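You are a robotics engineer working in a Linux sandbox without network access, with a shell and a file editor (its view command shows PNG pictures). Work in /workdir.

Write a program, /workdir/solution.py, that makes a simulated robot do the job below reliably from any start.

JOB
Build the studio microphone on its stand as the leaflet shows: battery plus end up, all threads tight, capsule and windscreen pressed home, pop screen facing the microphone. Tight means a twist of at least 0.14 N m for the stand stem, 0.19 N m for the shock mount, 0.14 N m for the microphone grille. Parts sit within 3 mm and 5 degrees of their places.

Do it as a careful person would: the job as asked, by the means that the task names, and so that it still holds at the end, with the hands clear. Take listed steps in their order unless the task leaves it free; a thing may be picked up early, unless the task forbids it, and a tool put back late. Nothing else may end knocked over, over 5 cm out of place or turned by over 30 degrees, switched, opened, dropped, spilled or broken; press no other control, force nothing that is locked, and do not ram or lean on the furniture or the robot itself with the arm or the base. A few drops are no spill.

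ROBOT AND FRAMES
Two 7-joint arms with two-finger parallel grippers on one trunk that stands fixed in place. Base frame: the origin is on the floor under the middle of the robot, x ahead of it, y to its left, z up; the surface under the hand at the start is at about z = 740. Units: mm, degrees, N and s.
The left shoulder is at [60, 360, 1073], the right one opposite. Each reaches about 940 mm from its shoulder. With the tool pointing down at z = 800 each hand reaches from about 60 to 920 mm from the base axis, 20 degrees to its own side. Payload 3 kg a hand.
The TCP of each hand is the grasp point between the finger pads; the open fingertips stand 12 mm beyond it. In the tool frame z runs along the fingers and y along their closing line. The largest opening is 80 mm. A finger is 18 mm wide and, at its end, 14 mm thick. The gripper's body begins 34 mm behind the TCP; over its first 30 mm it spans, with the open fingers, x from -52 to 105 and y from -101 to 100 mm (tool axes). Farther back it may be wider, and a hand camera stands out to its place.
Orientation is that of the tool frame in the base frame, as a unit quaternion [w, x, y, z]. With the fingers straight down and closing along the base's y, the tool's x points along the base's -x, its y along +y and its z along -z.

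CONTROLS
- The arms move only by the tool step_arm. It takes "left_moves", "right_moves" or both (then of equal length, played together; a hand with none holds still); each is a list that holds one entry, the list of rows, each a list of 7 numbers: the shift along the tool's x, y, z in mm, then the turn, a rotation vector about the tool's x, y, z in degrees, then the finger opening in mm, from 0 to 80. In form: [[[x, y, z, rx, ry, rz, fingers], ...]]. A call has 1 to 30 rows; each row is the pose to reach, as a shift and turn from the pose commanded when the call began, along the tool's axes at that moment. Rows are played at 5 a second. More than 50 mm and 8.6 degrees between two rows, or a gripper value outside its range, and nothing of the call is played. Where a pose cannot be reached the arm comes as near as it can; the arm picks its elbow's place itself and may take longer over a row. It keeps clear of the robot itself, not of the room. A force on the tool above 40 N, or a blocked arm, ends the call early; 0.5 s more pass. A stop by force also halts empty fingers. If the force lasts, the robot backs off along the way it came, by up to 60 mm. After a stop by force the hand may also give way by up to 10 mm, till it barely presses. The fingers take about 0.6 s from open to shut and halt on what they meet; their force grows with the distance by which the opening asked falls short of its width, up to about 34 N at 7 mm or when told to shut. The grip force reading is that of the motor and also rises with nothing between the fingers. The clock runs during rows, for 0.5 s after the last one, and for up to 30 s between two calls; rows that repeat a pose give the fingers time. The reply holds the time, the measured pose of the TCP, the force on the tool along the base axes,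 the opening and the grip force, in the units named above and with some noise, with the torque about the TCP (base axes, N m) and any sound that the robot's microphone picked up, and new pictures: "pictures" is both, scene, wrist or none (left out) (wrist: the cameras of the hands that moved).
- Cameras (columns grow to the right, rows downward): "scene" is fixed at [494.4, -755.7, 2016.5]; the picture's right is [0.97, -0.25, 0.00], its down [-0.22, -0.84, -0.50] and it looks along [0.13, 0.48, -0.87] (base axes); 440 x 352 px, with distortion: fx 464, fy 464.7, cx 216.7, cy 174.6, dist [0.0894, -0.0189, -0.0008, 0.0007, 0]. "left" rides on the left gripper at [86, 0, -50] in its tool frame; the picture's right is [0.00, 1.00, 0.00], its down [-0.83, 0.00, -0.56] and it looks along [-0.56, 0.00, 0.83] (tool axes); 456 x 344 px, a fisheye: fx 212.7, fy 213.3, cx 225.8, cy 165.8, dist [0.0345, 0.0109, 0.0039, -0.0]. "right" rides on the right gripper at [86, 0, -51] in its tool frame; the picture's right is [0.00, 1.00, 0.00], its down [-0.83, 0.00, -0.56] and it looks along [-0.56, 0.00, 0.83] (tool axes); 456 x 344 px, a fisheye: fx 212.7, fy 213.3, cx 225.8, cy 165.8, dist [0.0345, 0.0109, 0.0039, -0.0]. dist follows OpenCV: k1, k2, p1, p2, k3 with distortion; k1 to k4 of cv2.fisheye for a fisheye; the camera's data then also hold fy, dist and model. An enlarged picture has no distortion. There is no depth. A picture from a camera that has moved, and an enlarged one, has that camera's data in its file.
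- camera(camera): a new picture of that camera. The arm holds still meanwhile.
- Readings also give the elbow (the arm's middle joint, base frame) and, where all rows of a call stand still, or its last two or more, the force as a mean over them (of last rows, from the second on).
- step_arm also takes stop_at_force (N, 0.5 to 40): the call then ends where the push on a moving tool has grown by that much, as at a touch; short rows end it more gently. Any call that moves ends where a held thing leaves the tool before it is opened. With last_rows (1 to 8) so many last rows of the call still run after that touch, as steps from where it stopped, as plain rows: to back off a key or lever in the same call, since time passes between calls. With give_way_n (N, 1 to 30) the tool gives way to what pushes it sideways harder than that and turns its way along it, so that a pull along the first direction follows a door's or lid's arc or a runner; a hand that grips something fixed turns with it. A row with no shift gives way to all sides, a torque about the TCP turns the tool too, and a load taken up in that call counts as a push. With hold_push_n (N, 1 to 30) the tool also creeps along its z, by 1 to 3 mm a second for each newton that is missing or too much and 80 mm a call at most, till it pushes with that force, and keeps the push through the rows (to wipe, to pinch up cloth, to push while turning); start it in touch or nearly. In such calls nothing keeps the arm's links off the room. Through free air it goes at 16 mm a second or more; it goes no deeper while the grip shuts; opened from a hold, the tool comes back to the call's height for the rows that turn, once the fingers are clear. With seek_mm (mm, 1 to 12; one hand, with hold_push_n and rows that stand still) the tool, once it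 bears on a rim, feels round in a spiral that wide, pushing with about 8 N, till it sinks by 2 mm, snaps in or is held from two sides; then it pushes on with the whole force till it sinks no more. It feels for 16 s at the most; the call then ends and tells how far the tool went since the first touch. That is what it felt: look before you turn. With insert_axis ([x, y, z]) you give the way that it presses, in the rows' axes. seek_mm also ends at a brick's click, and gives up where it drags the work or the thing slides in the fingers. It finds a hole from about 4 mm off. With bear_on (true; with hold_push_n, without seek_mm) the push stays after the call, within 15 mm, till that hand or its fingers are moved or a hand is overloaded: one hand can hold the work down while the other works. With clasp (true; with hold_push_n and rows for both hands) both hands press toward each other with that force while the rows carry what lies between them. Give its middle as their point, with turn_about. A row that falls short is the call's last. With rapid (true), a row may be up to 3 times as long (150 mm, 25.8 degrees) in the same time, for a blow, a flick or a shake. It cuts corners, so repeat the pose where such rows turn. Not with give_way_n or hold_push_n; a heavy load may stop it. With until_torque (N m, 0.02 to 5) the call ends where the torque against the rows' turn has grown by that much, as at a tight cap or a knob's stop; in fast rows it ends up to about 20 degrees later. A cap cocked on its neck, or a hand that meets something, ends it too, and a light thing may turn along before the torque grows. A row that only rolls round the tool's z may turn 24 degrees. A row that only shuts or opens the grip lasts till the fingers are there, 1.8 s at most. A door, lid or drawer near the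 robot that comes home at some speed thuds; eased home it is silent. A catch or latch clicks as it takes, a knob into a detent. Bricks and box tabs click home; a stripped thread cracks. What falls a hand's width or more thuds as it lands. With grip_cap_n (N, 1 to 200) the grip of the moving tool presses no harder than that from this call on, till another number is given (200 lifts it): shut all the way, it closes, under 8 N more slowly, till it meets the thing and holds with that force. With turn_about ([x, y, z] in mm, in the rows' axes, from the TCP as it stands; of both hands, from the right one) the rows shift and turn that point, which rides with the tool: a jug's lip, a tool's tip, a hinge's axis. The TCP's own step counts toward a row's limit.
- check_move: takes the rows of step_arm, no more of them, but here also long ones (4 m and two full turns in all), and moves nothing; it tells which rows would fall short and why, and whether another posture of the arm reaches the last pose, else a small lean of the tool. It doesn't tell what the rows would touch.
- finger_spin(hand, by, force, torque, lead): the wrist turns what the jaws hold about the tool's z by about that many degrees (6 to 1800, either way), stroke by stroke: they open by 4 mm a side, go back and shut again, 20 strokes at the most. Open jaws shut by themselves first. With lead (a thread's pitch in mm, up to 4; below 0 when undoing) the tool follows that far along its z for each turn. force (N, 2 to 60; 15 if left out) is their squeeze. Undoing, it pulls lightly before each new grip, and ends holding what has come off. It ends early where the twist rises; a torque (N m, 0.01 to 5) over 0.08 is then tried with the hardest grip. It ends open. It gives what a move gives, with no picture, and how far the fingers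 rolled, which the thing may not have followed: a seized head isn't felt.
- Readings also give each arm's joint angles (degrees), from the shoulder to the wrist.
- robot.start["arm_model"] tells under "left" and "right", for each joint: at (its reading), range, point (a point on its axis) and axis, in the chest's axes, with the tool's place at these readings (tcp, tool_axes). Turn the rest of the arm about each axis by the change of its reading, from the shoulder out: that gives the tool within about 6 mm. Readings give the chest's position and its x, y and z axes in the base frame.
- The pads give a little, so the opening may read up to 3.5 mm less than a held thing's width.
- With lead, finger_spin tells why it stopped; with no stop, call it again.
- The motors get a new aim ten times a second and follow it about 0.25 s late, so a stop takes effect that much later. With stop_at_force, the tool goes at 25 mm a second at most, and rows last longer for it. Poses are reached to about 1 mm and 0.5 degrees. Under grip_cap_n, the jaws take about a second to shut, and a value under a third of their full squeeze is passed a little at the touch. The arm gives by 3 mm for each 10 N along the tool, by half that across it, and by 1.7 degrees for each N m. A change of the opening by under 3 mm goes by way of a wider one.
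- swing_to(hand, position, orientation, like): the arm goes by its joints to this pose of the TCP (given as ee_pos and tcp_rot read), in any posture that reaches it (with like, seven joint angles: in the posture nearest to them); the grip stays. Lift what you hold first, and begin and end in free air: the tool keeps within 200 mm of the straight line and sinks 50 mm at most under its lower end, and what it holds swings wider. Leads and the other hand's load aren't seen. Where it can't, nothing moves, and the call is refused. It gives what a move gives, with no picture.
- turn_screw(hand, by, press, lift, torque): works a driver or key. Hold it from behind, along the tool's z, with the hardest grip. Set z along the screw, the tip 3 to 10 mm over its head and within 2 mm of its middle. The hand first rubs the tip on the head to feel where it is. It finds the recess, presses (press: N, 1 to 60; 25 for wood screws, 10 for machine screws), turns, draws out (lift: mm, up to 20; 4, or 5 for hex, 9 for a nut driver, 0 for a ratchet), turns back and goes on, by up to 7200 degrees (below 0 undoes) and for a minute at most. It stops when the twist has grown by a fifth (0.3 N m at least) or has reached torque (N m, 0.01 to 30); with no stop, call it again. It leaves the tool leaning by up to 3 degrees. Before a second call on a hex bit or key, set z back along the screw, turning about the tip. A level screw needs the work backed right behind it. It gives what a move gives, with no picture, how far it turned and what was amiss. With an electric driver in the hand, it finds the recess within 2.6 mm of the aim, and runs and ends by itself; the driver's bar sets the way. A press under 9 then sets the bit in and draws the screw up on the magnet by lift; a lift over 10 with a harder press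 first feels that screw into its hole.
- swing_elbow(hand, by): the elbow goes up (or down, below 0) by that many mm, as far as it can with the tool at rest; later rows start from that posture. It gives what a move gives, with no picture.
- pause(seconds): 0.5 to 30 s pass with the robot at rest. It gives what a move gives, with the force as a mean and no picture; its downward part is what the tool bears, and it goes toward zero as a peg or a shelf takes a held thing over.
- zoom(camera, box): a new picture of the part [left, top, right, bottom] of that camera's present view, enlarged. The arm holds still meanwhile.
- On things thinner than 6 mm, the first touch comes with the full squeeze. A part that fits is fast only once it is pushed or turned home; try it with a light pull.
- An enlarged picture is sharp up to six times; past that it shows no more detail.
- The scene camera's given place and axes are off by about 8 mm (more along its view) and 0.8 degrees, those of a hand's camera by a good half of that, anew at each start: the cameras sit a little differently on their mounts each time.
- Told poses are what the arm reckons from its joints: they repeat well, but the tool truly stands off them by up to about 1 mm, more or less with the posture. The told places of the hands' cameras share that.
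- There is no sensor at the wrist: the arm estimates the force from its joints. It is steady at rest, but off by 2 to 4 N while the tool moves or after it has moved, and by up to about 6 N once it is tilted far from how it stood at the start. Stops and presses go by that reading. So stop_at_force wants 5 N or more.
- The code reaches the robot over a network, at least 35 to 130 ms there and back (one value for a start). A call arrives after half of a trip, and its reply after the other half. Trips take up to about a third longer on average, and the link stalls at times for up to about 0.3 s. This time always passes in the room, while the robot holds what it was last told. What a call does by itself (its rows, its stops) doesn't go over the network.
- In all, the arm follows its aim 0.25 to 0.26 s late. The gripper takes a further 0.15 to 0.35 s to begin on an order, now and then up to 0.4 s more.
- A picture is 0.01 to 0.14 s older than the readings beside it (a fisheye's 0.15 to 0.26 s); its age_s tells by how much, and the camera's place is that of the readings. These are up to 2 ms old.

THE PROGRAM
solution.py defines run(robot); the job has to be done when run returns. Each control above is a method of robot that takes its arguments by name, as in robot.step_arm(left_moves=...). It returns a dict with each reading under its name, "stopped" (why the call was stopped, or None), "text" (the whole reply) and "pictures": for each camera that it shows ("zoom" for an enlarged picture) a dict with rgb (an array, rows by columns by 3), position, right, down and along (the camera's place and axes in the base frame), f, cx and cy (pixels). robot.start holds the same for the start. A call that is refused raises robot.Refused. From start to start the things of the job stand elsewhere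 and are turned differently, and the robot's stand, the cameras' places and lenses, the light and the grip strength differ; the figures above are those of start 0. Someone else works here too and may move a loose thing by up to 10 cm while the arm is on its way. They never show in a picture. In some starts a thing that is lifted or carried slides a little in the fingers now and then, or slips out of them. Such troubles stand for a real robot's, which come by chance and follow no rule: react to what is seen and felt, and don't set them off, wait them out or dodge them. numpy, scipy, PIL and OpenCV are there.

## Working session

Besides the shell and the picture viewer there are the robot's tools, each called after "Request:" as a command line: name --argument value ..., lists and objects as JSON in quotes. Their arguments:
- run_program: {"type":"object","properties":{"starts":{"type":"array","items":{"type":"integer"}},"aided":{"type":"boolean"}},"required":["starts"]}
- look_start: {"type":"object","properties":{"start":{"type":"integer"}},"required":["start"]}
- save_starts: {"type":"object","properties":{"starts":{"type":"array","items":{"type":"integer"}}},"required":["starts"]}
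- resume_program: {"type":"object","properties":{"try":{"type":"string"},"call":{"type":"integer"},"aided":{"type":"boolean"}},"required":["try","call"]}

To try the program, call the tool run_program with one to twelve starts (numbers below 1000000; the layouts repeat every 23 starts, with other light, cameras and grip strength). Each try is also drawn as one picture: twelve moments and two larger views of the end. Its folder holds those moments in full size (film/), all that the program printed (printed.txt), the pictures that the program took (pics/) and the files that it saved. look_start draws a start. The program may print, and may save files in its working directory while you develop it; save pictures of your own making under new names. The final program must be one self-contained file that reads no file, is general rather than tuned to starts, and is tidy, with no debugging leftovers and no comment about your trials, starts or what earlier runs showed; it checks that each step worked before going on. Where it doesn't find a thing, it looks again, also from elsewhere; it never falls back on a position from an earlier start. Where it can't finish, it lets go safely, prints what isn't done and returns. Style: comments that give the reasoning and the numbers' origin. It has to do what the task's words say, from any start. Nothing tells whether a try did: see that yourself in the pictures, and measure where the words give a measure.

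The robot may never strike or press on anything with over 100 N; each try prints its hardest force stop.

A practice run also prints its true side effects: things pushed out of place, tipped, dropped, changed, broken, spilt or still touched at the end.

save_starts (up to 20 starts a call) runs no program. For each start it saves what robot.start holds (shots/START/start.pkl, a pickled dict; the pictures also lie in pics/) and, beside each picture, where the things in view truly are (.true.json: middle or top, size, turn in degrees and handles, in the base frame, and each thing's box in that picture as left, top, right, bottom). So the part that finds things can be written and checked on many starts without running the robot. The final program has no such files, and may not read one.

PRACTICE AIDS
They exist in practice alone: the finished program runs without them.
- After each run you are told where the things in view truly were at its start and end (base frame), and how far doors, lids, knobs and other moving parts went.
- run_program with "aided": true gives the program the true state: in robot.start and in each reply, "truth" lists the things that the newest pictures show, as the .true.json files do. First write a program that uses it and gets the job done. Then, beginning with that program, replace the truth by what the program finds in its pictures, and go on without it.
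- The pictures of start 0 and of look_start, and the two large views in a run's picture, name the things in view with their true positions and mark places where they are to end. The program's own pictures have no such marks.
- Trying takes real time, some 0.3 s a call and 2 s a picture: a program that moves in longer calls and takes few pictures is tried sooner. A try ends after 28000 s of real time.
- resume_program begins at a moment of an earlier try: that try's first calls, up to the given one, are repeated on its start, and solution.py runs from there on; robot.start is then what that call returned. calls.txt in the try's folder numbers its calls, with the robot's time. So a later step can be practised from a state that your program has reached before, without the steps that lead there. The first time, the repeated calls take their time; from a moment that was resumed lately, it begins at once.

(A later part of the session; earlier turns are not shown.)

```bash
cd /workdir && cat src/e_job.py
```

```text
# ---------------------------------------------------------------- the job

# The support at which a thing counts as found, or as being where it is expected. Bare table
# gives under 0.3, and a shiny part in the hand's shadow not much over 0.45.
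SEEN, THERE = 0.45, 0.35
MARGIN = 0.15           # on a thread's twist, whose readings scatter by 0.08 N m
TRIES = 6               # for each step


class Job:
    def __init__(self, robot):
        self.robot = robot
        self.hands = left, right = Hand(robot, "left"), Hand(robot, "right")
        left.other, right.other = right, left
        self.base, self.stand, self.leaflet, self.parts = make_kit()
        self.things = [self.base, self.stand, self.leaflet, *self.parts]
        self.planner = Planner(self.hands, self.things, self.parts)
        self.stack = [self.base]        # what is put together
        self.under_way = self.grasp = None      # the part last taken to the stand; the last hold
        self.surveys, self.in_doubt, self.doubted = 0, True, set()

    # ---- getting about

    def nearest_hand(self, point):
        return min(self.hands, key=lambda hand: length(point - hand.shoulder))

    def travel(self, hand, goal, within=3):
        hand.go(*self.planner.route(hand, goal), goal, within=within)

    def park(self, hand):
        """Takes the hand to its own side, where the other arm can't meet it."""
        home = np.array([400, 540 * hand.outward, 1080, 0, 0])
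        if length(hand.pose - home) > 7:
            self.travel(hand, home)
            hand.straighten()

    def approach(self, hand, goal):
        """Goes to a pose among the things, after a look from above that none has been moved."""
        path = self.planner.route(hand, goal)
        if path[-1, 2] > goal[2] + 30:
            hand.go(*path, within=20)
            path, view = [], hand.zoom(goal[:3] - 30 * UP, 200)
            for thing in (self.base, self.stand, *self.parts):
                if thing not in (*self.stack[1:], *self.doubted, hand.held) and thing.pos is not None:
                    self.check_unmoved(view, thing)
        hand.go(*path, goal)

    def check_unmoved(self, view, thing):
        if len(view.visible_edges([thing], self.things)[0]) > 0.6 * len(thing.edges(view.eye)[0]):
            was = thing.pos, thing.axes
            support = confirm([view], thing, self.things)
            thing.put(*was)
            if support < 0.3:
                self.doubted.add(thing)
                raise Setback(f"the {thing.name} is not where it was")

    def withdraw(self):
        """Gets both hands out from among the things, with nothing left in them."""
        for hand in sorted(self.hands, key=lambda hand: (bool(hand.held), hand.pose[4])):
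            if hand.held:
                self.put_aside(hand)
            elif hand.pos[2] < 1040 and self.surveys:
                hand.fingers(hand.width + 12)
                hand.move(backed(hand.pose, 60), step=15)
            self.park(hand)

    # ---- finding things

    def survey(self):
        """Finds everything on the table. Each survey looks from other places than the last."""
        x, aside = ((560, 0), (620, -70), (530, 60))[self.surveys % 3]
        views, far_views = [], []
        for hand in self.hands:
            for y in hand.outward * (np.array([540, 360, 180, 0]) + aside):
                hand.go(np.array([x, y, 1100, 0, 0]), within=5)
                views.append(hand.zoom(np.array([x + 140, y, TABLE]), 250))
                if self.leaflet.pos is None and abs(y) < 430:
                    far_views.append(hand.zoom(np.array([1000, y, TABLE + 90]), 350))
            table = grid(np.arange(600, 900, 10), y + np.arange(-150, 150, 10), [TABLE])
            hand.table_tint = np.median(sample(views[-1].tints, views[-1].pixels(table)), 0)
            self.park(hand)
        self.surveys += 1
        self.find_base(views)
        if far_views:
            self.find_leaflet(far_views)
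        loose = [thing for thing in (self.stand, *self.parts) if thing not in self.stack]
        for thing in loose:
            if thing is self.under_way or (thing.pos is not None
                                           and confirm(views, thing, self.things) < SEEN):
                thing.pos = None
        # The post and the pop screen come first, since they hide much of what is behind them.
        lost = sorted((thing for thing in loose if thing.pos is None),
                      key=lambda thing: thing not in (self.stand, *self.parts[-2:]))
        for thing in lost:
            self.find(views, thing)
        # From up here the ways in which a part may have fallen look much alike.
        unsure = {part: self.likely_spots(views, part) for part in lost
                  if part in self.parts and (part.pos is None or part.fallen or part in self.doubted)}
        self.planner.fence_in()
        for part, spots in unsure.items():
            any(self.inspect(part, spot) for spot in spots)
        self.planner.fence_in()

    def find_base(self, views):
        if self.base.pos is None or confirm(views, self.base, self.things) < SEEN:
            for thing in self.stack:
                thing.pos = None
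            self.find(views, self.base)
        if self.base.pos is None:
            raise Setback("the base is not to be seen")
        for hand in self.hands:
            if not hand.mount.any():
                self.calibrate(hand)
        self.restack()

    def restack(self):
        self.base.pos[2] = TABLE
        for part in self.stack[1:]:
            part.put(*part.place(part.seat))

    def calibrate(self, hand):
        """Finds how the camera sits on the hand, from pictures of the base taken all round."""
        way, views = (self.base.pos - hand.shoulder) * [1, 1, 0], []
        for short, yaw, tilt in ((130, 0, 25), (60, 0, 0), (60, -80, 0), (60, -160, 0)):
            x, y, _ = hand.shoulder + unit(way) * min(length(way) - short, 780)
            hand.go(np.array([x, y, TABLE + 195, bearing(way) + yaw * hand.outward, tilt]), within=5)
            views.append(hand.zoom(self.base.point(15), 100))
            register(views[-1], [self.base], [], 7)
        support, = settle(views, [Slack([self.base], (5, 5, 0), (0, 0, 1))], [], [0.3] * 4, hand,
                          (1.5, 1.2, 0.7, 0.4, 0.3))
        if support < SEEN:
            hand.mount = np.zeros(6)
            raise Setback("the base is not where it was")
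        self.park(hand)

    def find_leaflet(self, views):
        """It stands somewhere behind the kit, and matters only as an obstacle."""
        leaflet, fits = self.leaflet, []
        for y in self.base.pos[1] + np.arange(-300, 301, 100):
            leaflet.put([self.base.pos[0] + 210, y, TABLE], rot([0, LEAFLET_LEAN, 0]))
            for doubt in (40, 10):
                sweep(views, Slack([leaflet], (doubt, doubt, 0), (0, 0, doubt / 6)), [])
            support, = settle(views, [Slack([leaflet], (3, 3, 0), (0, 0, 1))], [], reaches=(8, 5))
            fits.append((support, leaflet.pos, leaflet.axes))
        leaflet.put(*max(fits, key=lambda fit: fit[0])[1:])

    def spots(self, thing, low=(510, -640), high=(1000, 640)):
        """Where a thing may rest: on the table, the parts stand or the base."""
        spots = grid(*map(np.arange, low, high, [max(4, thing.size / 12)] * 2), [TABLE])
        for plate, top in ((self.stand, 9), (self.base, 16)):
            if plate is not thing and plate.pos is not None:
                spots[plate.distance(spots + 5 * UP) < 0, 2] += top
        return spots

    def find(self, views, thing):
        """Looks for a thing that stands on its holder of the parts stand, or anywhere else."""
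        holder = dict(zip(self.parts[-2:], (HOLDER, PEG))).get(thing)
        if holder and self.stand.pos is not None:
            thing.put(self.stand.pos + self.stand.axes @ holder, self.stand.axes)
            if confirm(views, thing, self.things, 1.0, 1.0) > 0.4:
                return
        support, *pose = search(views, thing, self.things, self.spots(thing), 0)
        if support > SEEN:
            thing.put(*pose)

    def likely_spots(self, views, part):
        """Where a part seems to be, resting in any way, the likeliest spot first."""
        standing, spots = (part.pos, part.axes), []
        fits = [search(views, part, self.things, self.spots(part), lean) for lean in part.leans if lean]
        if standing[0] is not None:
            part.put(*standing)
            fits.append((confirm(views, part, self.things), *standing))
        fits = sorted((fit for fit in fits if fit[0] > 0.25), key=lambda fit: -fit[0])
        for _, *pose in fits:
            part.put(*pose)
            if all(length(part.middle - spot) > 40 for spot in spots):
                spots.append(part.middle)
        if fits:
            part.put(*fits[0][1:])
        return spots

    def inspect(self, part, spot):
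        """Finds from nearby how a part rests at about this spot. Returns whether it is there."""
        hand, views = self.nearest_hand(spot), []
        self.park(hand.other)
        hand.fingers(80)
        for pose in self.planner.viewpoints(hand, spot):
            hand.go(*self.planner.route(hand, pose), within=20)
            views.append(hand.zoom(spot, part.size + 45))
        spots, fits = self.spots(part, spot[:2] - 40, spot[:2] + 40), [(SEEN, None, np.eye(3))]
        # Failing the usual ways, it may be propped up on something.
        for lean in dict.fromkeys((0, *part.leans, 75, 105, 60, 120, 15, 30, 45, 135, 150, 165)):
            usual = lean in part.leans and part.fallen
            if usual or max(fit[0] for fit in fits) < 0.7:
                fits.append(search(views, part, self.things, spots, lean))
        _, part.pos, part.axes = max(fits, key=lambda fit: fit[0])
        part.fallen = part.pos is None or part.lean > 5
        return part.pos is not None

    # ---- carrying

    def pick(self, part, plan):
        hand, self.grasp = plan.hand, plan.grasp
        self.park(hand.other)
        hand.fingers(plan.grasp.opening)
        self.approach(hand, backed(plan.pick.pose, APPROACH))
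        view = hand.zoom(part.middle, part.size + 12)
        if confirm([view], part, self.things, 2.5) < THERE:
            self.doubted.add(part)
            part.pos = None
            raise Setback(f"the {part.name} is not where it was")
        axes = part.axes @ rot(plan.pick.turn * UP)
        pose = hand.pose_of(part.pos + axes @ plan.grasp.tcp, axes @ plan.grasp.axes)
        hand.slide_in(pose, APPROACH - 10)
        hand.close(plan.grasp.width, part.squeeze)
        # The pads draw the part's axis to the middle between them, and square it up.
        axes, across = hand.axes @ plan.grasp.axes.T, hand.axes[:, 1]
        taken = part.point(plan.grasp.tcp[2]) + axes[:, :2] @ plan.grasp.tcp[:2]
        part.put(taken - (taken - hand.pos) @ across * across - axes @ plan.grasp.tcp, axes)
        hand.hold(part)
        hand.go(backed(hand.pose, 0, 30), step=10, within=3)

    def let_go(self, hand):
        hand.held = None
        hand.fingers(self.grasp.opening)
        hand.go(backed(hand.pose, APPROACH), step=15, within=3)

    def set_down(self, hand, pose, rest):
        part = hand.held
        self.approach(hand, backed(pose, 0, 20))
        hand.move(backed(pose, 0, -3), step=1.5, stop_at_force=7)
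        self.let_go(hand)
        part.put(*rest)
        part.fallen = part.lean > 5
        if part.fallen and not self.inspect(part, part.middle):
            raise Setback(f"the {part.name} has rolled away")

    def put_aside(self, hand):
        part = hand.held
        for rest in itertools.chain(*self.planner.rests(part, (0, 90)),
                                    *self.planner.rests(part, (105, 75, 180, 120, 60))):
            stances = self.planner.stances(hand, part, self.grasp, *rest)
            pose = self.planner.safest(hand, part, self.grasp, stances).pose
            if pose is not None:
                return self.set_down(hand, pose, rest)
        raise Setback(f"there is no room to put the {part.name} down")

    def make_handy(self, part, limit):
        """Moves the part to a better spot, if that is worth it. Returns whether it did."""
        detour = part.pos is not None and self.planner.detour(part, limit)
        if detour:
            plan, rest = detour
            self.pick(part, plan)
            self.set_down(plan.hand, plan.place.pose, rest)
        return bool(detour)

    # ---- fitting

    def look_at_stack(self, hands, focus, radius):
        """A picture from each hand. The stack's place is then known as the first hand reckons,
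        and the other view is shifted to agree."""
        views = [hand.zoom(focus, radius) for hand in hands]
        sweep(views[:1], Slack(self.stack, (2, 2, 0.4)), self.things)
        for view in views[1:]:
            register(view, self.stack, self.things)
        return views

    def align(self, hand, part, gap):
        """Measures the held part against its mate, and brings it `gap` over the mouth."""
        focus = (part.place(part.mouth)[0] + part.point(min(part.height, 40))) / 2
        views = self.look_at_stack((hand, hand.other), focus, max(45, part.radius + 25))
        frame = rot(hand.pose[3] * UP)
        # A part that slides in the fingers goes down, and may swing about the closing line.
        slid = Slack([part], (2, 0, 5), (0, 3, 0), frame, hand.pos)
        sweep(views, slid, self.things)
        if np.abs(slid.change).max() < 2.5:
            slid.undo()
            sweep(views, Slack([part], (0.8, 0.8, 0.6), axes=frame), self.things)
        held = Slack([part], (1, 0.5, 1), (0.4, 2 if slid.change.any() else 0.5, 0), frame, hand.pos)
        mate = Slack([part.mate], (0.7, 0.7, 0.5), (0, 0, 0.5 if part.mate.period else 0))
        supports = settle(views, [held, mate], self.things, [0, 1], reaches=(1.5, 1, 0.6, 0.4, 0.3))
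        if supports.min() < THERE:
            hand.read(hand.reply)
            raise Setback(f"the {part.name} or its place is not where it should be")
        hand.hold(part)
        pose = hand.pose_of(hand.pos, rot((part.yaw - part.skew) * UP) @ hand.held_axes.T)
        pose[:3] = part.place(part.mouth + gap)[0] - attitude(*pose[3:]) @ hand.held_at
        hand.go(pose, step=6)

    def fit(self, part, plan):
        """Carries the part to its mate, pushes it on and lets it go."""
        hand, release = plan.hand, part.stop + plan.place.lift
        self.pick(part, plan)
        self.approach(hand, backed(plan.place.pose, 0, part.mouth + HOVER - release))
        self.travel(hand.other, self.planner.watch_pose(hand.other, part.place(part.mouth)[0]))
        self.align(hand, part, 4)
        for _ in range(4):
            self.align(hand, part, 1.5)
            # The arm gives by 3 mm for 10 N, so going 5 mm past the stop builds up the push.
            depth, hand.snapped = part.level - release + (0 if plan.place.lift else 5), False
            hand.move(backed(hand.pose, 0, -depth), step=2, rest=1, stop_at_force=12)
            if part.level < release + 3 and part.snaps and not hand.snapped:
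                hand.move(backed(hand.pose, 0, -8), step=2, rest=1, stop_at_force=20)
            if part.level < release + 2.5:
                return self.let_go(hand)
            hand.go(backed(hand.pose, 0, part.mouth + 4 - part.level), step=5, within=3)
        raise Setback(f"the {part.name} doesn't go on")

    def find_on_mate(self, hands, part):
        """Measures how far down on its mate the part is; its pos is None if it isn't there."""
        part.put(*part.place(part.stop))
        views = self.look_at_stack(hands, part.middle, part.size + 25)
        # The battery ends 9 mm down its bore. From the side it shows only if it sticks out.
        sinks = part.name == "battery"
        lowest = part.mouth + 7 - part.height if sinks else part.seat
        fits = [(0.6 if sinks else SEEN, None, np.eye(3))]
        for height in np.arange(lowest, part.mouth + 3, 5):
            part.put(*part.place(height))
            slack = Slack([part], (0.4, 0.4, 1.2), (0, 0, 4 if part.period else 0))
            sweep(views, slack, self.things)
            support, = settle(views, [slack], self.things)
            fits.append((support, part.pos, part.axes))
        _, part.pos, part.axes = max(fits, key=lambda fit: fit[0])
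        if sinks and part.pos is None and self.shines(part.place(part.seat + part.height)[0]):
            part.put(*part.place(part.seat))

    def shines(self, point):
        """Looks straight down the body's bore. Empty, it has a sixth of the table's brightness;
        the battery's cap has a third or more."""
        hand = self.nearest_hand(point)
        self.park(hand.other)
        self.travel(hand, self.planner.peering_pose(hand, point))
        view, = self.look_at_stack([hand], point, 35)
        tints = sample(view.tints, view.pixels(point + 4 * level(np.arange(0, 360, 15))))
        return np.median(tints[:, 0]) - hand.table_tint[0] > np.log(0.24)

    def add(self, part):
        """One of the leaflet's steps."""
        if part is self.under_way or part.pos is None:
            # An earlier try may have left it on the stand, or dropped it there.
            elsewhere = part.pos, part.axes
            for hand in self.hands:
                self.travel(hand, self.planner.watch_pose(hand, part.place(part.mouth)[0]))
            self.find_on_mate(self.hands, part)
            if part.pos is None:
                part.pos, part.axes = elsewhere
        for _ in range(3):
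            if part.pos is None:
                raise Setback(f"the {part.name} is not to be seen")
            if part.is_on():
                return self.screw(part) if part.thread else None
            plan = self.plan_for(part)
            self.under_way = part
            self.fit(part, plan)
            self.find_on_mate((plan.hand, plan.hand.other), part)
        raise Setback(f"the {part.name} doesn't stay in its place")

    def plan_for(self, part):
        """The plan that puts the part in its place. Where it rests awkwardly, it is first moved
        to a better spot or turned over, or else what is in the way is moved."""
        for _ in range(5):
            plan = self.planner.direct(part)
            if self.make_handy(part, plan.cost - 70 if plan else np.inf):
                continue
            if plan:
                return plan
            other = self.planner.in_the_way(part)
            if not other or not self.make_handy(other, np.inf):
                break
        raise Setback(f"no hand can take the {part.name} where it is")

    # ---- threads

    def steady(self, hand, body):
        """Takes hold of the body, which would turn in its cup along with the grille."""
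        self.park(hand.other)
        hand.fingers(50)
        pose, was = self.planner.steadying(hand, body), body.pos
        self.travel(hand, backed(pose, 80))
        views = self.look_at_stack([hand], body.point(60), 60)
        if settle(views, [Slack(self.stack, (1, 1, 0.3))], self.things)[0] < THERE:
            raise Setback("the stand is not where it was")
        hand.slide_in(pose + [*(body.pos - was), 0, 0], 60)
        hand.close(body.grips[0].width, body.squeeze)

    def screw(self, part):
        """Turns the part down its thread and tightens it."""
        hand, spins = self.nearest_hand(part.pos), part.mate.name == "body"
        if spins:
            self.steady(hand.other, part.mate)
        else:
            self.park(hand.other)
        first, last = self.planner.stroke(hand, part)
        hand.fingers(part.grips[0].width + 12)
        self.travel(hand, np.array([*part.point(part.thread.height + 36), (first + last) / 2, 0]), 8)
        self.find_on_mate([hand], part)
        if part.pos is None or not part.is_on():
            raise Setback(f"the {part.name} is not on its thread")
        hand.slide_in(np.array([*part.point(part.thread.height), (first + last) / 2, 0]), 30)
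        self.run_down(hand, part, first, last)
        hand.go(backed(hand.pose, APPROACH), step=15, within=10)
        if not spins:
            # The loose base may have turned along by a few degrees.
            self.find_base([hand.zoom(self.base.point(15), 100)])
        self.find_on_mate([hand], part)
        if part.pos is None or abs(part.level - part.seat) > 2.5:
            raise Setback(f"the {part.name} is stiff, but not down on its seat")
        if spins:
            self.park(hand)
            hand.other.fingers(50)
            hand.other.go(backed(hand.other.pose, 80), step=15)

    def run_down(self, hand, part, first, last):
        """Turns in strokes between two yaws. A rise of the twist ends a stroke, but that may be
        the reading's noise, and the stop takes the hand back a little: `tighten` settles it."""
        width, (_, pitch, _, squeeze) = part.grips[0].width, part.thread
        turned, idle, firm = 0, [hand.twist], 1.6 * squeeze
        # Each thread takes three turns; the rest allows for slipping pads.
        while turned < 6 * 360:
            hand.roll_to(first, 24)
            idle.append(hand.twist)
            hand.close(width, squeeze)
            stiff = hand.roll_to(last, 24 if turned < 2 * 360 else 12, pitch, until_torque=0.3)
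            turned += max(first - hand.pose[3], 60)
            hand.fingers(width + 12)
            idle.append(hand.twist)
            if stiff or turned > 3 * 360:
                hand.roll_to(max((first + last) / 2, min(first, last + 60)), 24)
                idle.append(hand.twist)
                hand.close(width, firm)
                twist = self.tighten(hand, part, np.mean(idle))
                hand.fingers(width + 12)
                if twist > part.thread.twist + MARGIN:
                    return
                # Where the twist rose and then stayed, the pads were slipping.
                firm *= 1.25 if twist > 0.2 else 1
        raise Setback(f"the {part.name} doesn't tighten")

    @staticmethod
    def tighten(hand, part, idle):
        """Turns on in small steps till the twist is well over what the job asks, or is plainly
        not rising. Returns its highest mean over three readings. The pads slip before the
        loose base turns along, at 0.7 N m."""
        twists, highest = [0, 0], 0
        for count in range(30):
            hand.step([(0, 0, 0, 0, 0, 2 if twists[-1] < 0.2 else 1)])
            twists.append(hand.twist - idle)
            highest = max(highest, np.mean(twists[-3:]))
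            if highest > part.thread.twist + MARGIN or (count > 8 and np.mean(twists[-5:]) < 0.12):
                break
        return highest

    # ---- the whole

    def persist(self, step, *arguments):
        """Does a step. After a setback the hands draw back, look round and try again."""
        for tries_left in reversed(range(TRIES)):
            try:
                if self.in_doubt:
                    self.withdraw()
                    self.survey()
                    self.in_doubt = False
                return step(*arguments)
            except (Setback, self.robot.Refused) as setback:
                print("setback:", setback)
                self.in_doubt = True
                if not tries_left:
                    raise

    def take_stock(self):
        """Returns the parts that the growing stand would put out of reach."""
        missing = [part.name for part in self.parts if part.pos is None]
        if missing and self.surveys < 3:
            raise Setback("not found: " + ", ".join(missing))
        return [part for part in self.parts if part.pos is not None and not self.planner.direct(part)]

    def build(self):
        awkward = self.persist(self.take_stock)
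        for part in self.parts:
            awkward = [other for other in awkward
                       if other is not part and not self.persist(self.make_handy, other, np.inf)]
            self.persist(self.add, part)
            self.stack.append(part)
            self.restack()
            print("in place:", part.name)
        for hand in self.hands:
            self.persist(self.park, hand)


def run(robot):
    job = Job(robot)
    try:
        job.build()
    except (Setback, robot.Refused):
        with contextlib.suppress(Setback, robot.Refused):
            job.withdraw()
        print("not done:", ", ".join(part.name for part in job.parts if part not in job.stack))
```

```bash
cd /workdir && cat src/a_core.py
```

```text
"""Builds the studio microphone on its stand, in the leaflet's order.

Every part is known by its shape. It is found, and later measured, by laying the edges of that
shape over enlarged pictures from the hands' cameras. One hand carries a part to its place while
the other one watches from the side. Units: mm, degrees, N, N m.
"""
import contextlib
import functools
import itertools
from collections import namedtuple

import cv2
import numpy as np
from scipy.spatial import cKDTree
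from scipy.spatial.distance import cdist
from scipy.spatial.transform import Rotation

TABLE = 740.0                       # height of the table top, from the task
UP = np.array([0.0, 0.0, 1.0])


class Setback(Exception):
    """Something did not go as planned: look again, then try again."""


def rot(vector):
    """Rotation matrix of a rotation vector in degrees."""
    return cv2.Rodrigues(np.radians(np.asarray(vector, float)))[0]


def rotvec(matrix):
    return Rotation.from_matrix(matrix).as_rotvec(degrees=True)


def length(v):
    return np.linalg.norm(v, axis=-1)


def dot(u, v):
    return (u * v).sum(-1)


def unit(v):
    return v / np.maximum(length(v)[..., None], 1e-9)


def bearing(v):
    return np.degrees(np.arctan2(v[..., 1], v[..., 0]))


def wrap(angle, period=360.0):
    return (angle + period / 2) % period - period / 2


def level(yaw):
    """The level unit vector with this bearing."""
    return np.array([np.cos(np.radians(yaw)), np.sin(np.radians(yaw)), 0 * yaw]).T


def grid(*lines):
    """All combinations of the values, one per row."""
    return np.stack(np.meshgrid(*lines), -1).reshape(-1, len(lines)).astype(float)


def thin(points, most):
    return points[::len(points) // most + 1]


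# ---------------------------------------------------------------- shapes

class Lathe:
    """A turned shape, given by its outline as (radius, height) corners.

    Each corner is a circle that shows as an edge, except those listed in `smooth`.
    """
    rim_only = False

    def __init__(self, outline, at=(0, 0, 0), axes=np.eye(3), smooth=()):
        self.outline = np.array(outline, float)
        self.at, self.axes, self.smooth = np.array(at, float), axes, smooth

    def edges(self, eye):
        """Points and tangents of the circles, and of the flanks as seen from the eye."""
        eye = (eye - self.at) @ self.axes
        facing = np.arctan2(eye[1], eye[0])
        points, tangents = [], []
        for i, (r, z) in enumerate(self.outline):
            if r > 0 and i not in self.smooth:
                a = facing + np.linspace(0, 2 * np.pi, int(16 + 2.5 * r), endpoint=False)
                points.append(np.c_[r * np.cos(a), r * np.sin(a), z + 0 * a])
                tangents.append(np.c_[-np.sin(a), np.cos(a), 0 * a])
        for (r0, z0), (r1, z1) in zip(self.outline[:-1], self.outline[1:]):
            if z1 - z0 < 1.5:
                continue
            # The line of sight grazes a cone where cos(angle) = radius at eye level / range.
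            graze = (r0 + (r1 - r0) / (z1 - z0) * (eye[2] - z0)) / (length(eye[:2]) + 1e-6)
            if abs(graze) < 1:
                n = int((z1 - z0) / 1.5)
                for a in facing + np.arccos(graze) * np.array([-1, 1]):
                    out = np.array([np.cos(a), np.sin(a), 0])
                    foot, run = out * r0 + z0 * UP, out * (r1 - r0) + (z1 - z0) * UP
                    points.append(foot + run * (np.arange(n)[:, None] + 0.5) / n)
                    tangents.append(np.tile(unit(run), (n, 1)))
        return np.vstack(points) @ self.axes.T + self.at, np.vstack(tangents) @ self.axes.T

    def distance(self, points):
        """Distance to the surface, below zero inside."""
        q = (points - self.at) @ self.axes
        r, z = np.hypot(q[..., 0], q[..., 1]), q[..., 2]
        nearest, inside = np.full(r.shape, 1e3), np.zeros(r.shape, bool)
        for (r0, z0), (r1, z1) in zip(self.outline, np.roll(self.outline, -1, 0)):
            dr, dz = r1 - r0, z1 - z0
            if r0 == r1 == 0 or dr == dz == 0:
                continue
            t = np.clip(((r - r0) * dr + (z - z0) * dz) / (dr * dr + dz * dz), 0, 1)
            nearest = np.minimum(nearest, np.hypot(r - r0 - t * dr, z - z0 - t * dz))
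            if dz:
                inside ^= ((z0 > z) != (z1 > z)) & (r < r0 + (z - z0) * dr / dz)
        return np.where(inside, -nearest, nearest)

    def skin(self):
        """Points about 4 mm apart all over the surface."""
        rings = []
        for p, q in zip(self.outline, np.roll(self.outline, -1, 0)):
            for r, z in np.linspace(p, q, int(length(q - p) / 4) + 1, endpoint=False):
                a = np.linspace(0, 2 * np.pi, int(1.6 * r) + 1, endpoint=False)
                rings.append(np.c_[r * np.cos(a), r * np.sin(a), z + 0 * a])
        return np.vstack(rings) @ self.axes.T + self.at


class Block:
    """A box between two corners. With `corner`, its upright edges are rounded that much,
    and only its rim against the table is looked for."""

    def __init__(self, low, high, corner=0.0):
        low, high = np.minimum(low, high), np.maximum(low, high)
        self.at, self.half = (low + high) / 2, (high - low) / 2
        self.corner, self.rim_only = corner, corner > 0

    def edges(self, eye):
        points, tangents = [], []
        for i in range(2 if self.corner else 3):
            j, k = (i + 1) % 3, (i + 2) % 3
            n = int(min(1.4 * self.half[i], 40))
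            for u, v in itertools.product({-self.half[j], self.half[j]},
                                          {-self.half[k], self.half[k]}):
                line = np.zeros((n, 3))
                line[:, i] = np.linspace(-0.9, 0.9, n) * (self.half[i] - self.corner)
                line[:, j], line[:, k] = u, v
                points.append(line)
                tangents.append(np.tile(np.eye(3)[i], (n, 1)))
        return np.vstack(points) + self.at, np.vstack(tangents)

    def distance(self, points):
        q = np.abs(points - self.at) - self.half
        x, y, z = q[..., 0] + self.corner, q[..., 1] + self.corner, q[..., 2]
        flat = (np.hypot(np.maximum(x, 0), np.maximum(y, 0))
                + np.minimum(np.maximum(x, y), 0) - self.corner)
        return np.where((flat > 0) & (z > 0), np.hypot(flat, z), np.maximum(flat, z))

    def skin(self, spacing=6):
        points = grid(*(np.linspace(-h, h, int(2 * h / spacing) + 2) for h in self.half)) + self.at
        return points[np.abs(self.distance(points)) < 2]


def square(half, z0, z1, x=0.0, y=0.0):
    return Block((x - half, y - half, z0), (x + half, y + half, z1))


class Thing:
    """Shapes that move as one. `pos` is the middle of its foot, `axes` its orientation.

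    It looks the same when turned by `period` about its axis (0: by any angle). `tint` is its
    colour against the table's, as logarithms of brightness, red over blue, green over both.
    """
    SIGHT_STEPS = np.array([0.6, 1, 1.6, 2.5, 4, 6, 9, 12, 16, 20, 25, 30, 36, 43, 50, 60, 75])

    def __init__(self, name, shapes, period=0, tint=None):
        self.name, self.shapes, self.period, self.tint = name, shapes, period, tint
        self.pos, self.axes = None, np.eye(3)
        self.own_skin = np.vstack([shape.skin() for shape in shapes])
        self.height = self.own_skin[:, 2].max()
        self.radius = length(self.own_skin[:, :2]).max()
        self.size = length(self.own_skin - self.height / 2 * UP).max()

    def put(self, pos, axes=None):
        self.pos = np.array(pos, float)
        self.axes = self.axes if axes is None else axes

    def point(self, height):
        return self.pos + height * self.axes[:, 2]

    @property
    def middle(self):
        return self.point(self.height / 2)

    @property
    def yaw(self):
        return bearing(self.axes[:, 1]) - 90

    @property
    def lean(self):
        return np.degrees(np.arccos(np.clip(self.axes[2, 2], -1, 1)))

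    def skin(self):
        return self.own_skin @ self.axes.T + self.pos

    def own_distance(self, points):
        return np.min([shape.distance(points) for shape in self.shapes], axis=0)

    def distance(self, points):
        return self.own_distance((points - self.pos) @ self.axes)

    def hides(self, points, eye):
        """Which of the points this thing hides from the eye, or comes within 0.7 mm of hiding."""
        way = unit(eye - points)
        along = ((self.middle - points) * way).sum(1)
        near = length(points + along[:, None] * way - self.middle) < self.size + 1
        hidden = np.zeros(len(points), bool)
        if near.any():
            steps = along[near, None] + np.arange(-self.size, self.size, 3.0)
            steps = np.clip(steps, 2.5, length(eye - points[near])[:, None] - 40)
            samples = points[near, None] + way[near, None] * steps[..., None]
            hidden[near] = (self.distance(samples) < 0.7).any(1)
        return hidden

    def edges(self, eye):
        """The edges that face the eye: points, tangents, and whether they are part of the
        silhouette, which shows even where the thing itself is all black."""
        eye = (eye - self.pos) @ self.axes
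        found = []
        for shape in self.shapes:
            points, tangents = shape.edges(eye)
            sight = unit(eye - points)[:, None] * self.SIGHT_STEPS[:, None]
            clear = (self.own_distance(points[:, None] + sight) > -0.03).all(1)
            points, tangents, behind = points[clear], tangents[clear], (points[:, None] - sight)[clear]
            rim = (self.own_distance(behind) > -0.03).all(1)
            found.append(np.c_[points, tangents, rim][rim | (not shape.rim_only)])
        found = np.vstack(found)
        return found[:, :3] @ self.axes.T + self.pos, found[:, 3:6] @ self.axes.T, found[:, 6]

    def rest(self, lean):
        """How it touches the table with its axis this far from upright: its pos from the spot
        under its middle, and its axes."""
        axes = rot([0, lean, 0])
        return np.array([-axes[0, 2] * self.height / 2, 0, -(self.own_skin @ axes[2]).min()]), axes


# ---------------------------------------------------------------- the kit
# All sizes were measured by fitting these shapes to close pictures from several sides.

STUD, SOCKET = (-25, 0), (50, 0)            # on the base, for the stem and the post
HOLDER, PEG = (6, 37.6, 9), (63.5, 7.5, 31)     # on the parts stand: feet of post and pop screen
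LEAFLET_LEAN = 30

# Where the pads may take a part: its width there, the stretch of its axis with that width, TCP
# heights to try, the closing line's angle from the part's y, and how far the TCP stays back.
Grip = namedtuple("Grip", "width band heights phase back", defaults=(0, 0))
# The twist that the job asks for; the pitch; the TCP's height over the part's foot while
# turning; a squeeze with which the pads slip at some 0.3 N m.
Thread = namedtuple("Thread", "twist pitch height squeeze")


class Part(Thing):
    """A part and its place: on `mate`, over the mate's point `at`.

    Heights of its foot over the mate's: `mouth` where it first meets the stand, `stop` where it
    comes to rest when pushed on, `seat` where it ends. It may be let go up to `slide` above its
    stop where the fingers can't follow it further. `squeeze` is the grip that it takes, and
    `leans` are the angles from upright at which it can rest on the table and look different.
    """

    def __init__(self, name, shapes, tint, mate, mouth, seat, grips, period=0, at=(0, 0),
                 stop=None, slide=0, squeeze=40, thread=None, snaps=False, leans=(0, 90, 180)):
        super().__init__(name, shapes, period, tint)
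        self.mate, self.at, self.mouth, self.seat, self.stop = mate, at, mouth, seat, stop or seat
        self.grips, self.slide, self.squeeze = grips, slide, squeeze
        self.thread, self.snaps, self.leans = thread, snaps, leans
        self.fallen = False             # whether it may have come to rest any way up

    def place(self, height):
        """Its pos and axes on the mate, at this height."""
        return self.mate.pos + self.mate.axes @ [*self.at, height], self.mate.axes

    @property
    def level(self):
        """How high its foot is over the mate's."""
        return self.pos[2] - self.mate.pos[2]

    @property
    def skew(self):
        """By how much it is turned from the nearest way that it may face."""
        return wrap(self.yaw - self.mate.yaw, self.period) if self.period else 0.0

    def is_on(self):
        """Whether it is down on its mate, well within the job's 3 mm and 5 degrees."""
        return (length((self.pos - self.place(0)[0])[:2]) < 3 and abs(self.skew) < 3.5
                and self.seat - 3 < self.level < self.stop + 2.5)


def make_kit():
    """The base, the parts stand, the leaflet, and the parts in the leaflet's order."""
    base = Thing("base", period=360, tint=(-0.8, 0, 0), shapes=[
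        Block((-84.6, -59.7, 0), (84.6, 59.7, 14.8), corner=32),
        Lathe([(0, 16), (16, 16), (14, 20), (4.9, 20), (4.9, 30), (4, 31.8), (0, 31.8)],
              at=(*STUD, 0), smooth=(4,)),
        square(8.4, 16, 40, *SOCKET), square(6.5, 40, 40, *SOCKET)])
    stand = Thing("parts stand", period=360, tint=(-0.1, 0.3, 0.04), shapes=[
        Block((-79.5, -67, 0.5), (79.5, 67, 8.3), corner=1),
        Lathe([(15.5, 9), (19, 9), (19, 29.5), (15.5, 29.5)], at=(-56, 38, 0)),
        Lathe([(7.7, 9), (11.2, 9), (11.2, 23), (7.7, 23)], at=(-57, -44, 0)),
        Lathe([(7.7, 9), (11.2, 9), (11.2, 17), (7.7, 17)], at=(3.5, -43, 0)),
        square(8.6, 9, 33, *HOLDER[:2]), square(5, 9, 49, *PEG[:2])])
    leaflet = Thing("leaflet", [Block((0, -210, 0), (0, 210, 303))])
    stem = Part(
        "stem", [Lathe([(0, 0), (11, 0), (11, 14), (11, 38.6), (9.8, 39.7), (4.9, 39.7),
                        (4.9, 48.5), (4, 49), (4, 50.6), (0, 50.6)], smooth=(3, 6, 7))],
        tint=(-0.3, 0, 0), mate=base, at=STUD, mouth=31.8, stop=25, seat=20,
        grips=[Grip(22, (0, 38), (30,))], thread=Thread(0.14, 1.5, 30, 28))
    mount = Part(
        "shock mount",
        [Lathe([(0, 0), (12, 0), (12, 12), (19, 12), (19, 49.8), (16.7, 49.8), (15.4, 48.4),
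                (15.4, 17), (0, 17)], smooth=(2, 3, 7)),
         Lathe([(24.9, 16), (28.9, 16), (28.9, 20.4), (24.9, 20.4)]),
         Lathe([(24.9, 42), (28.9, 42), (28.9, 46.5), (24.9, 46.5)])],
        tint=(-1.4, 0, -0.03), mate=stem, mouth=50.6, stop=44.7, seat=39.7,
        grips=[Grip(57.8, (39, 49), (44,)), Grip(57.8, (13, 23), ())],
        thread=Thread(0.19, 1.5, 46, 12), leans=(0, 43, 90, 180))
    body = Part(
        "body", [Lathe([(0, 0), (14.9, 0.5), (14.9, 96.9), (11.9, 96.9), (11.9, 114), (11.2, 115),
                        (8.5, 115), (7.5, 113.8), (7.5, 55), (0, 55)], smooth=(8,))],
        tint=(-0.7, 0, 0), mate=mount, mouth=49.8, seat=17.6,
        grips=[Grip(29.8, (0, 96), (88, 70))])
    cube = Part(
        "name cube", [square(25, 0, 30), Lathe([(15.6, 30)])], period=90,
        tint=(-0.5, -0.6, 0.27), mate=body, mouth=115, seat=32.2, slide=26,
        grips=[Grip(50, (0, 30), (30, 22, 15))], leans=(0, 90))
    # The cap with the nub, the plus end, is the top; the wrapper's white band starts at 36.
    battery = Part(
        "battery", [Lathe([(0, 0), (7.1, 0.5), (7.1, 36.2), (7.1, 48.9), (2.4, 48.9), (2.4, 50.3),
                           (0, 50.3)], smooth=(4,))],
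        tint=(-0.6, 0, 0.17), mate=body, mouth=115, seat=55.7, slide=32,
        grips=[Grip(14.2, (0, 49), (49, 44))])
    ring = Part(
        "ring", [Lathe([(12.4, 0), (16.95, 0.4), (16.95, 8.5), (16.4, 9), (13.4, 9), (12.4, 8)],
                       smooth=(2,))],
        tint=(-0.4, 0.75, -0.04), mate=body, mouth=115, seat=97.4, squeeze=12,
        grips=[Grip(33.9, (0, 9), (13.5, 16))], leans=(0, 90))
    capsule = Part(
        "capsule", [Lathe([(0, 0), (7.1, 0), (7.1, 8), (11.6, 8), (11.6, 28), (10, 32), (0, 32)],
                          smooth=(2, 4))],
        tint=(-0.55, 0.65, 0.17), mate=body, mouth=115, seat=107.1, snaps=True,
        grips=[Grip(23.2, (8, 28), (24,))])
    grille = Part(
        "grille", [Lathe([(0, 0), (16.6, 0), (16.6, 10), (21.05, 14.5), (21.05, 42), (17.9, 48.3),
                          (10, 49.6), (0, 50)], smooth=(2, 6))],
        tint=(-0.5, 0, 0), mate=body, mouth=139.1, stop=110.7, seat=107.3,
        grips=[Grip(42.1, (15, 42), (40, 34))], thread=Thread(0.14, 1.0, 42, 17))
    windscreen = Part(
        "windscreen", [Lathe([(0, 0), (28.4, 0.5), (28.4, 37.3), (26.6, 45), (20, 50.5),
                              (10, 53.5), (0, 54)], smooth=(3, 4, 5))],
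        tint=(-0.7, 1.0, -0.48), mate=grille, mouth=50, seat=13.7, squeeze=15, snaps=True,
        grips=[Grip(56.8, (0, 38), (38, 32))])
    post = Part(
        "post", [square(4.95, 0, 139.5)], period=90,
        tint=(-0.9, 0.08, 0), mate=base, at=SOCKET, mouth=40, seat=16,
        grips=[Grip(9.9, (0, 139), (120, 95))], leans=(90,))
    # The disc's normal is the screen's x. It is taken by the rim, or by the sleeve if it lies flat.
    screen = Part(
        "pop screen",
        [square(8.35, 0, 26.5),
         Lathe([(0, -1), (34.8, -1), (34.8, -3.8), (39.7, -3.8), (39.7, 3.8), (34.8, 3.8),
                (34.8, 1), (0, 1)], at=(0, 0, 65.5), axes=rot([0, 90, 0]), smooth=(1, 6))],
        period=180, tint=(-1.0, 0, 0), mate=post, mouth=139.5, seat=122,
        grips=[Grip(7.6, None, (65.5,), phase=90, back=35), Grip(7.6, None, (101,), phase=90),
               Grip(16.7, (0, 26), (9,))], leans=(0, 93))
    return base, stand, leaflet, [stem, mount, body, cube, battery, ring, capsule, grille,
                                  windscreen, post, screen]


@functools.cache
def gripper_shapes(opening):
    """The hand in its tool frame, fingers last: sizes from the task, and from pictures of it."""
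    shapes = [Block((-22, -104, -110), (22, 104, -34)),     # body
              Block((-46, -46, -210), (46, 46, -95)),       # wrist
              Block((-33, -90, -150), (33, 90, -75)),       # flange and handle
              Block((-53, -18, -80), (-22, 18, -43)),       # block at the back
              Block((68, -15, -80), (106, 15, -36)),        # camera
              Block((22, -8, -98), (75, 8, -60))]           # its stalk
    for side in (-1, 1):
        inner = side * opening / 2
        shapes += [Block((-9, inner, -7), (9, inner + side * 14.5, 12)),
                   Block((-10.5, inner + side * 8, -34), (10.5, inner + side * 26, -7))]
    return shapes
```

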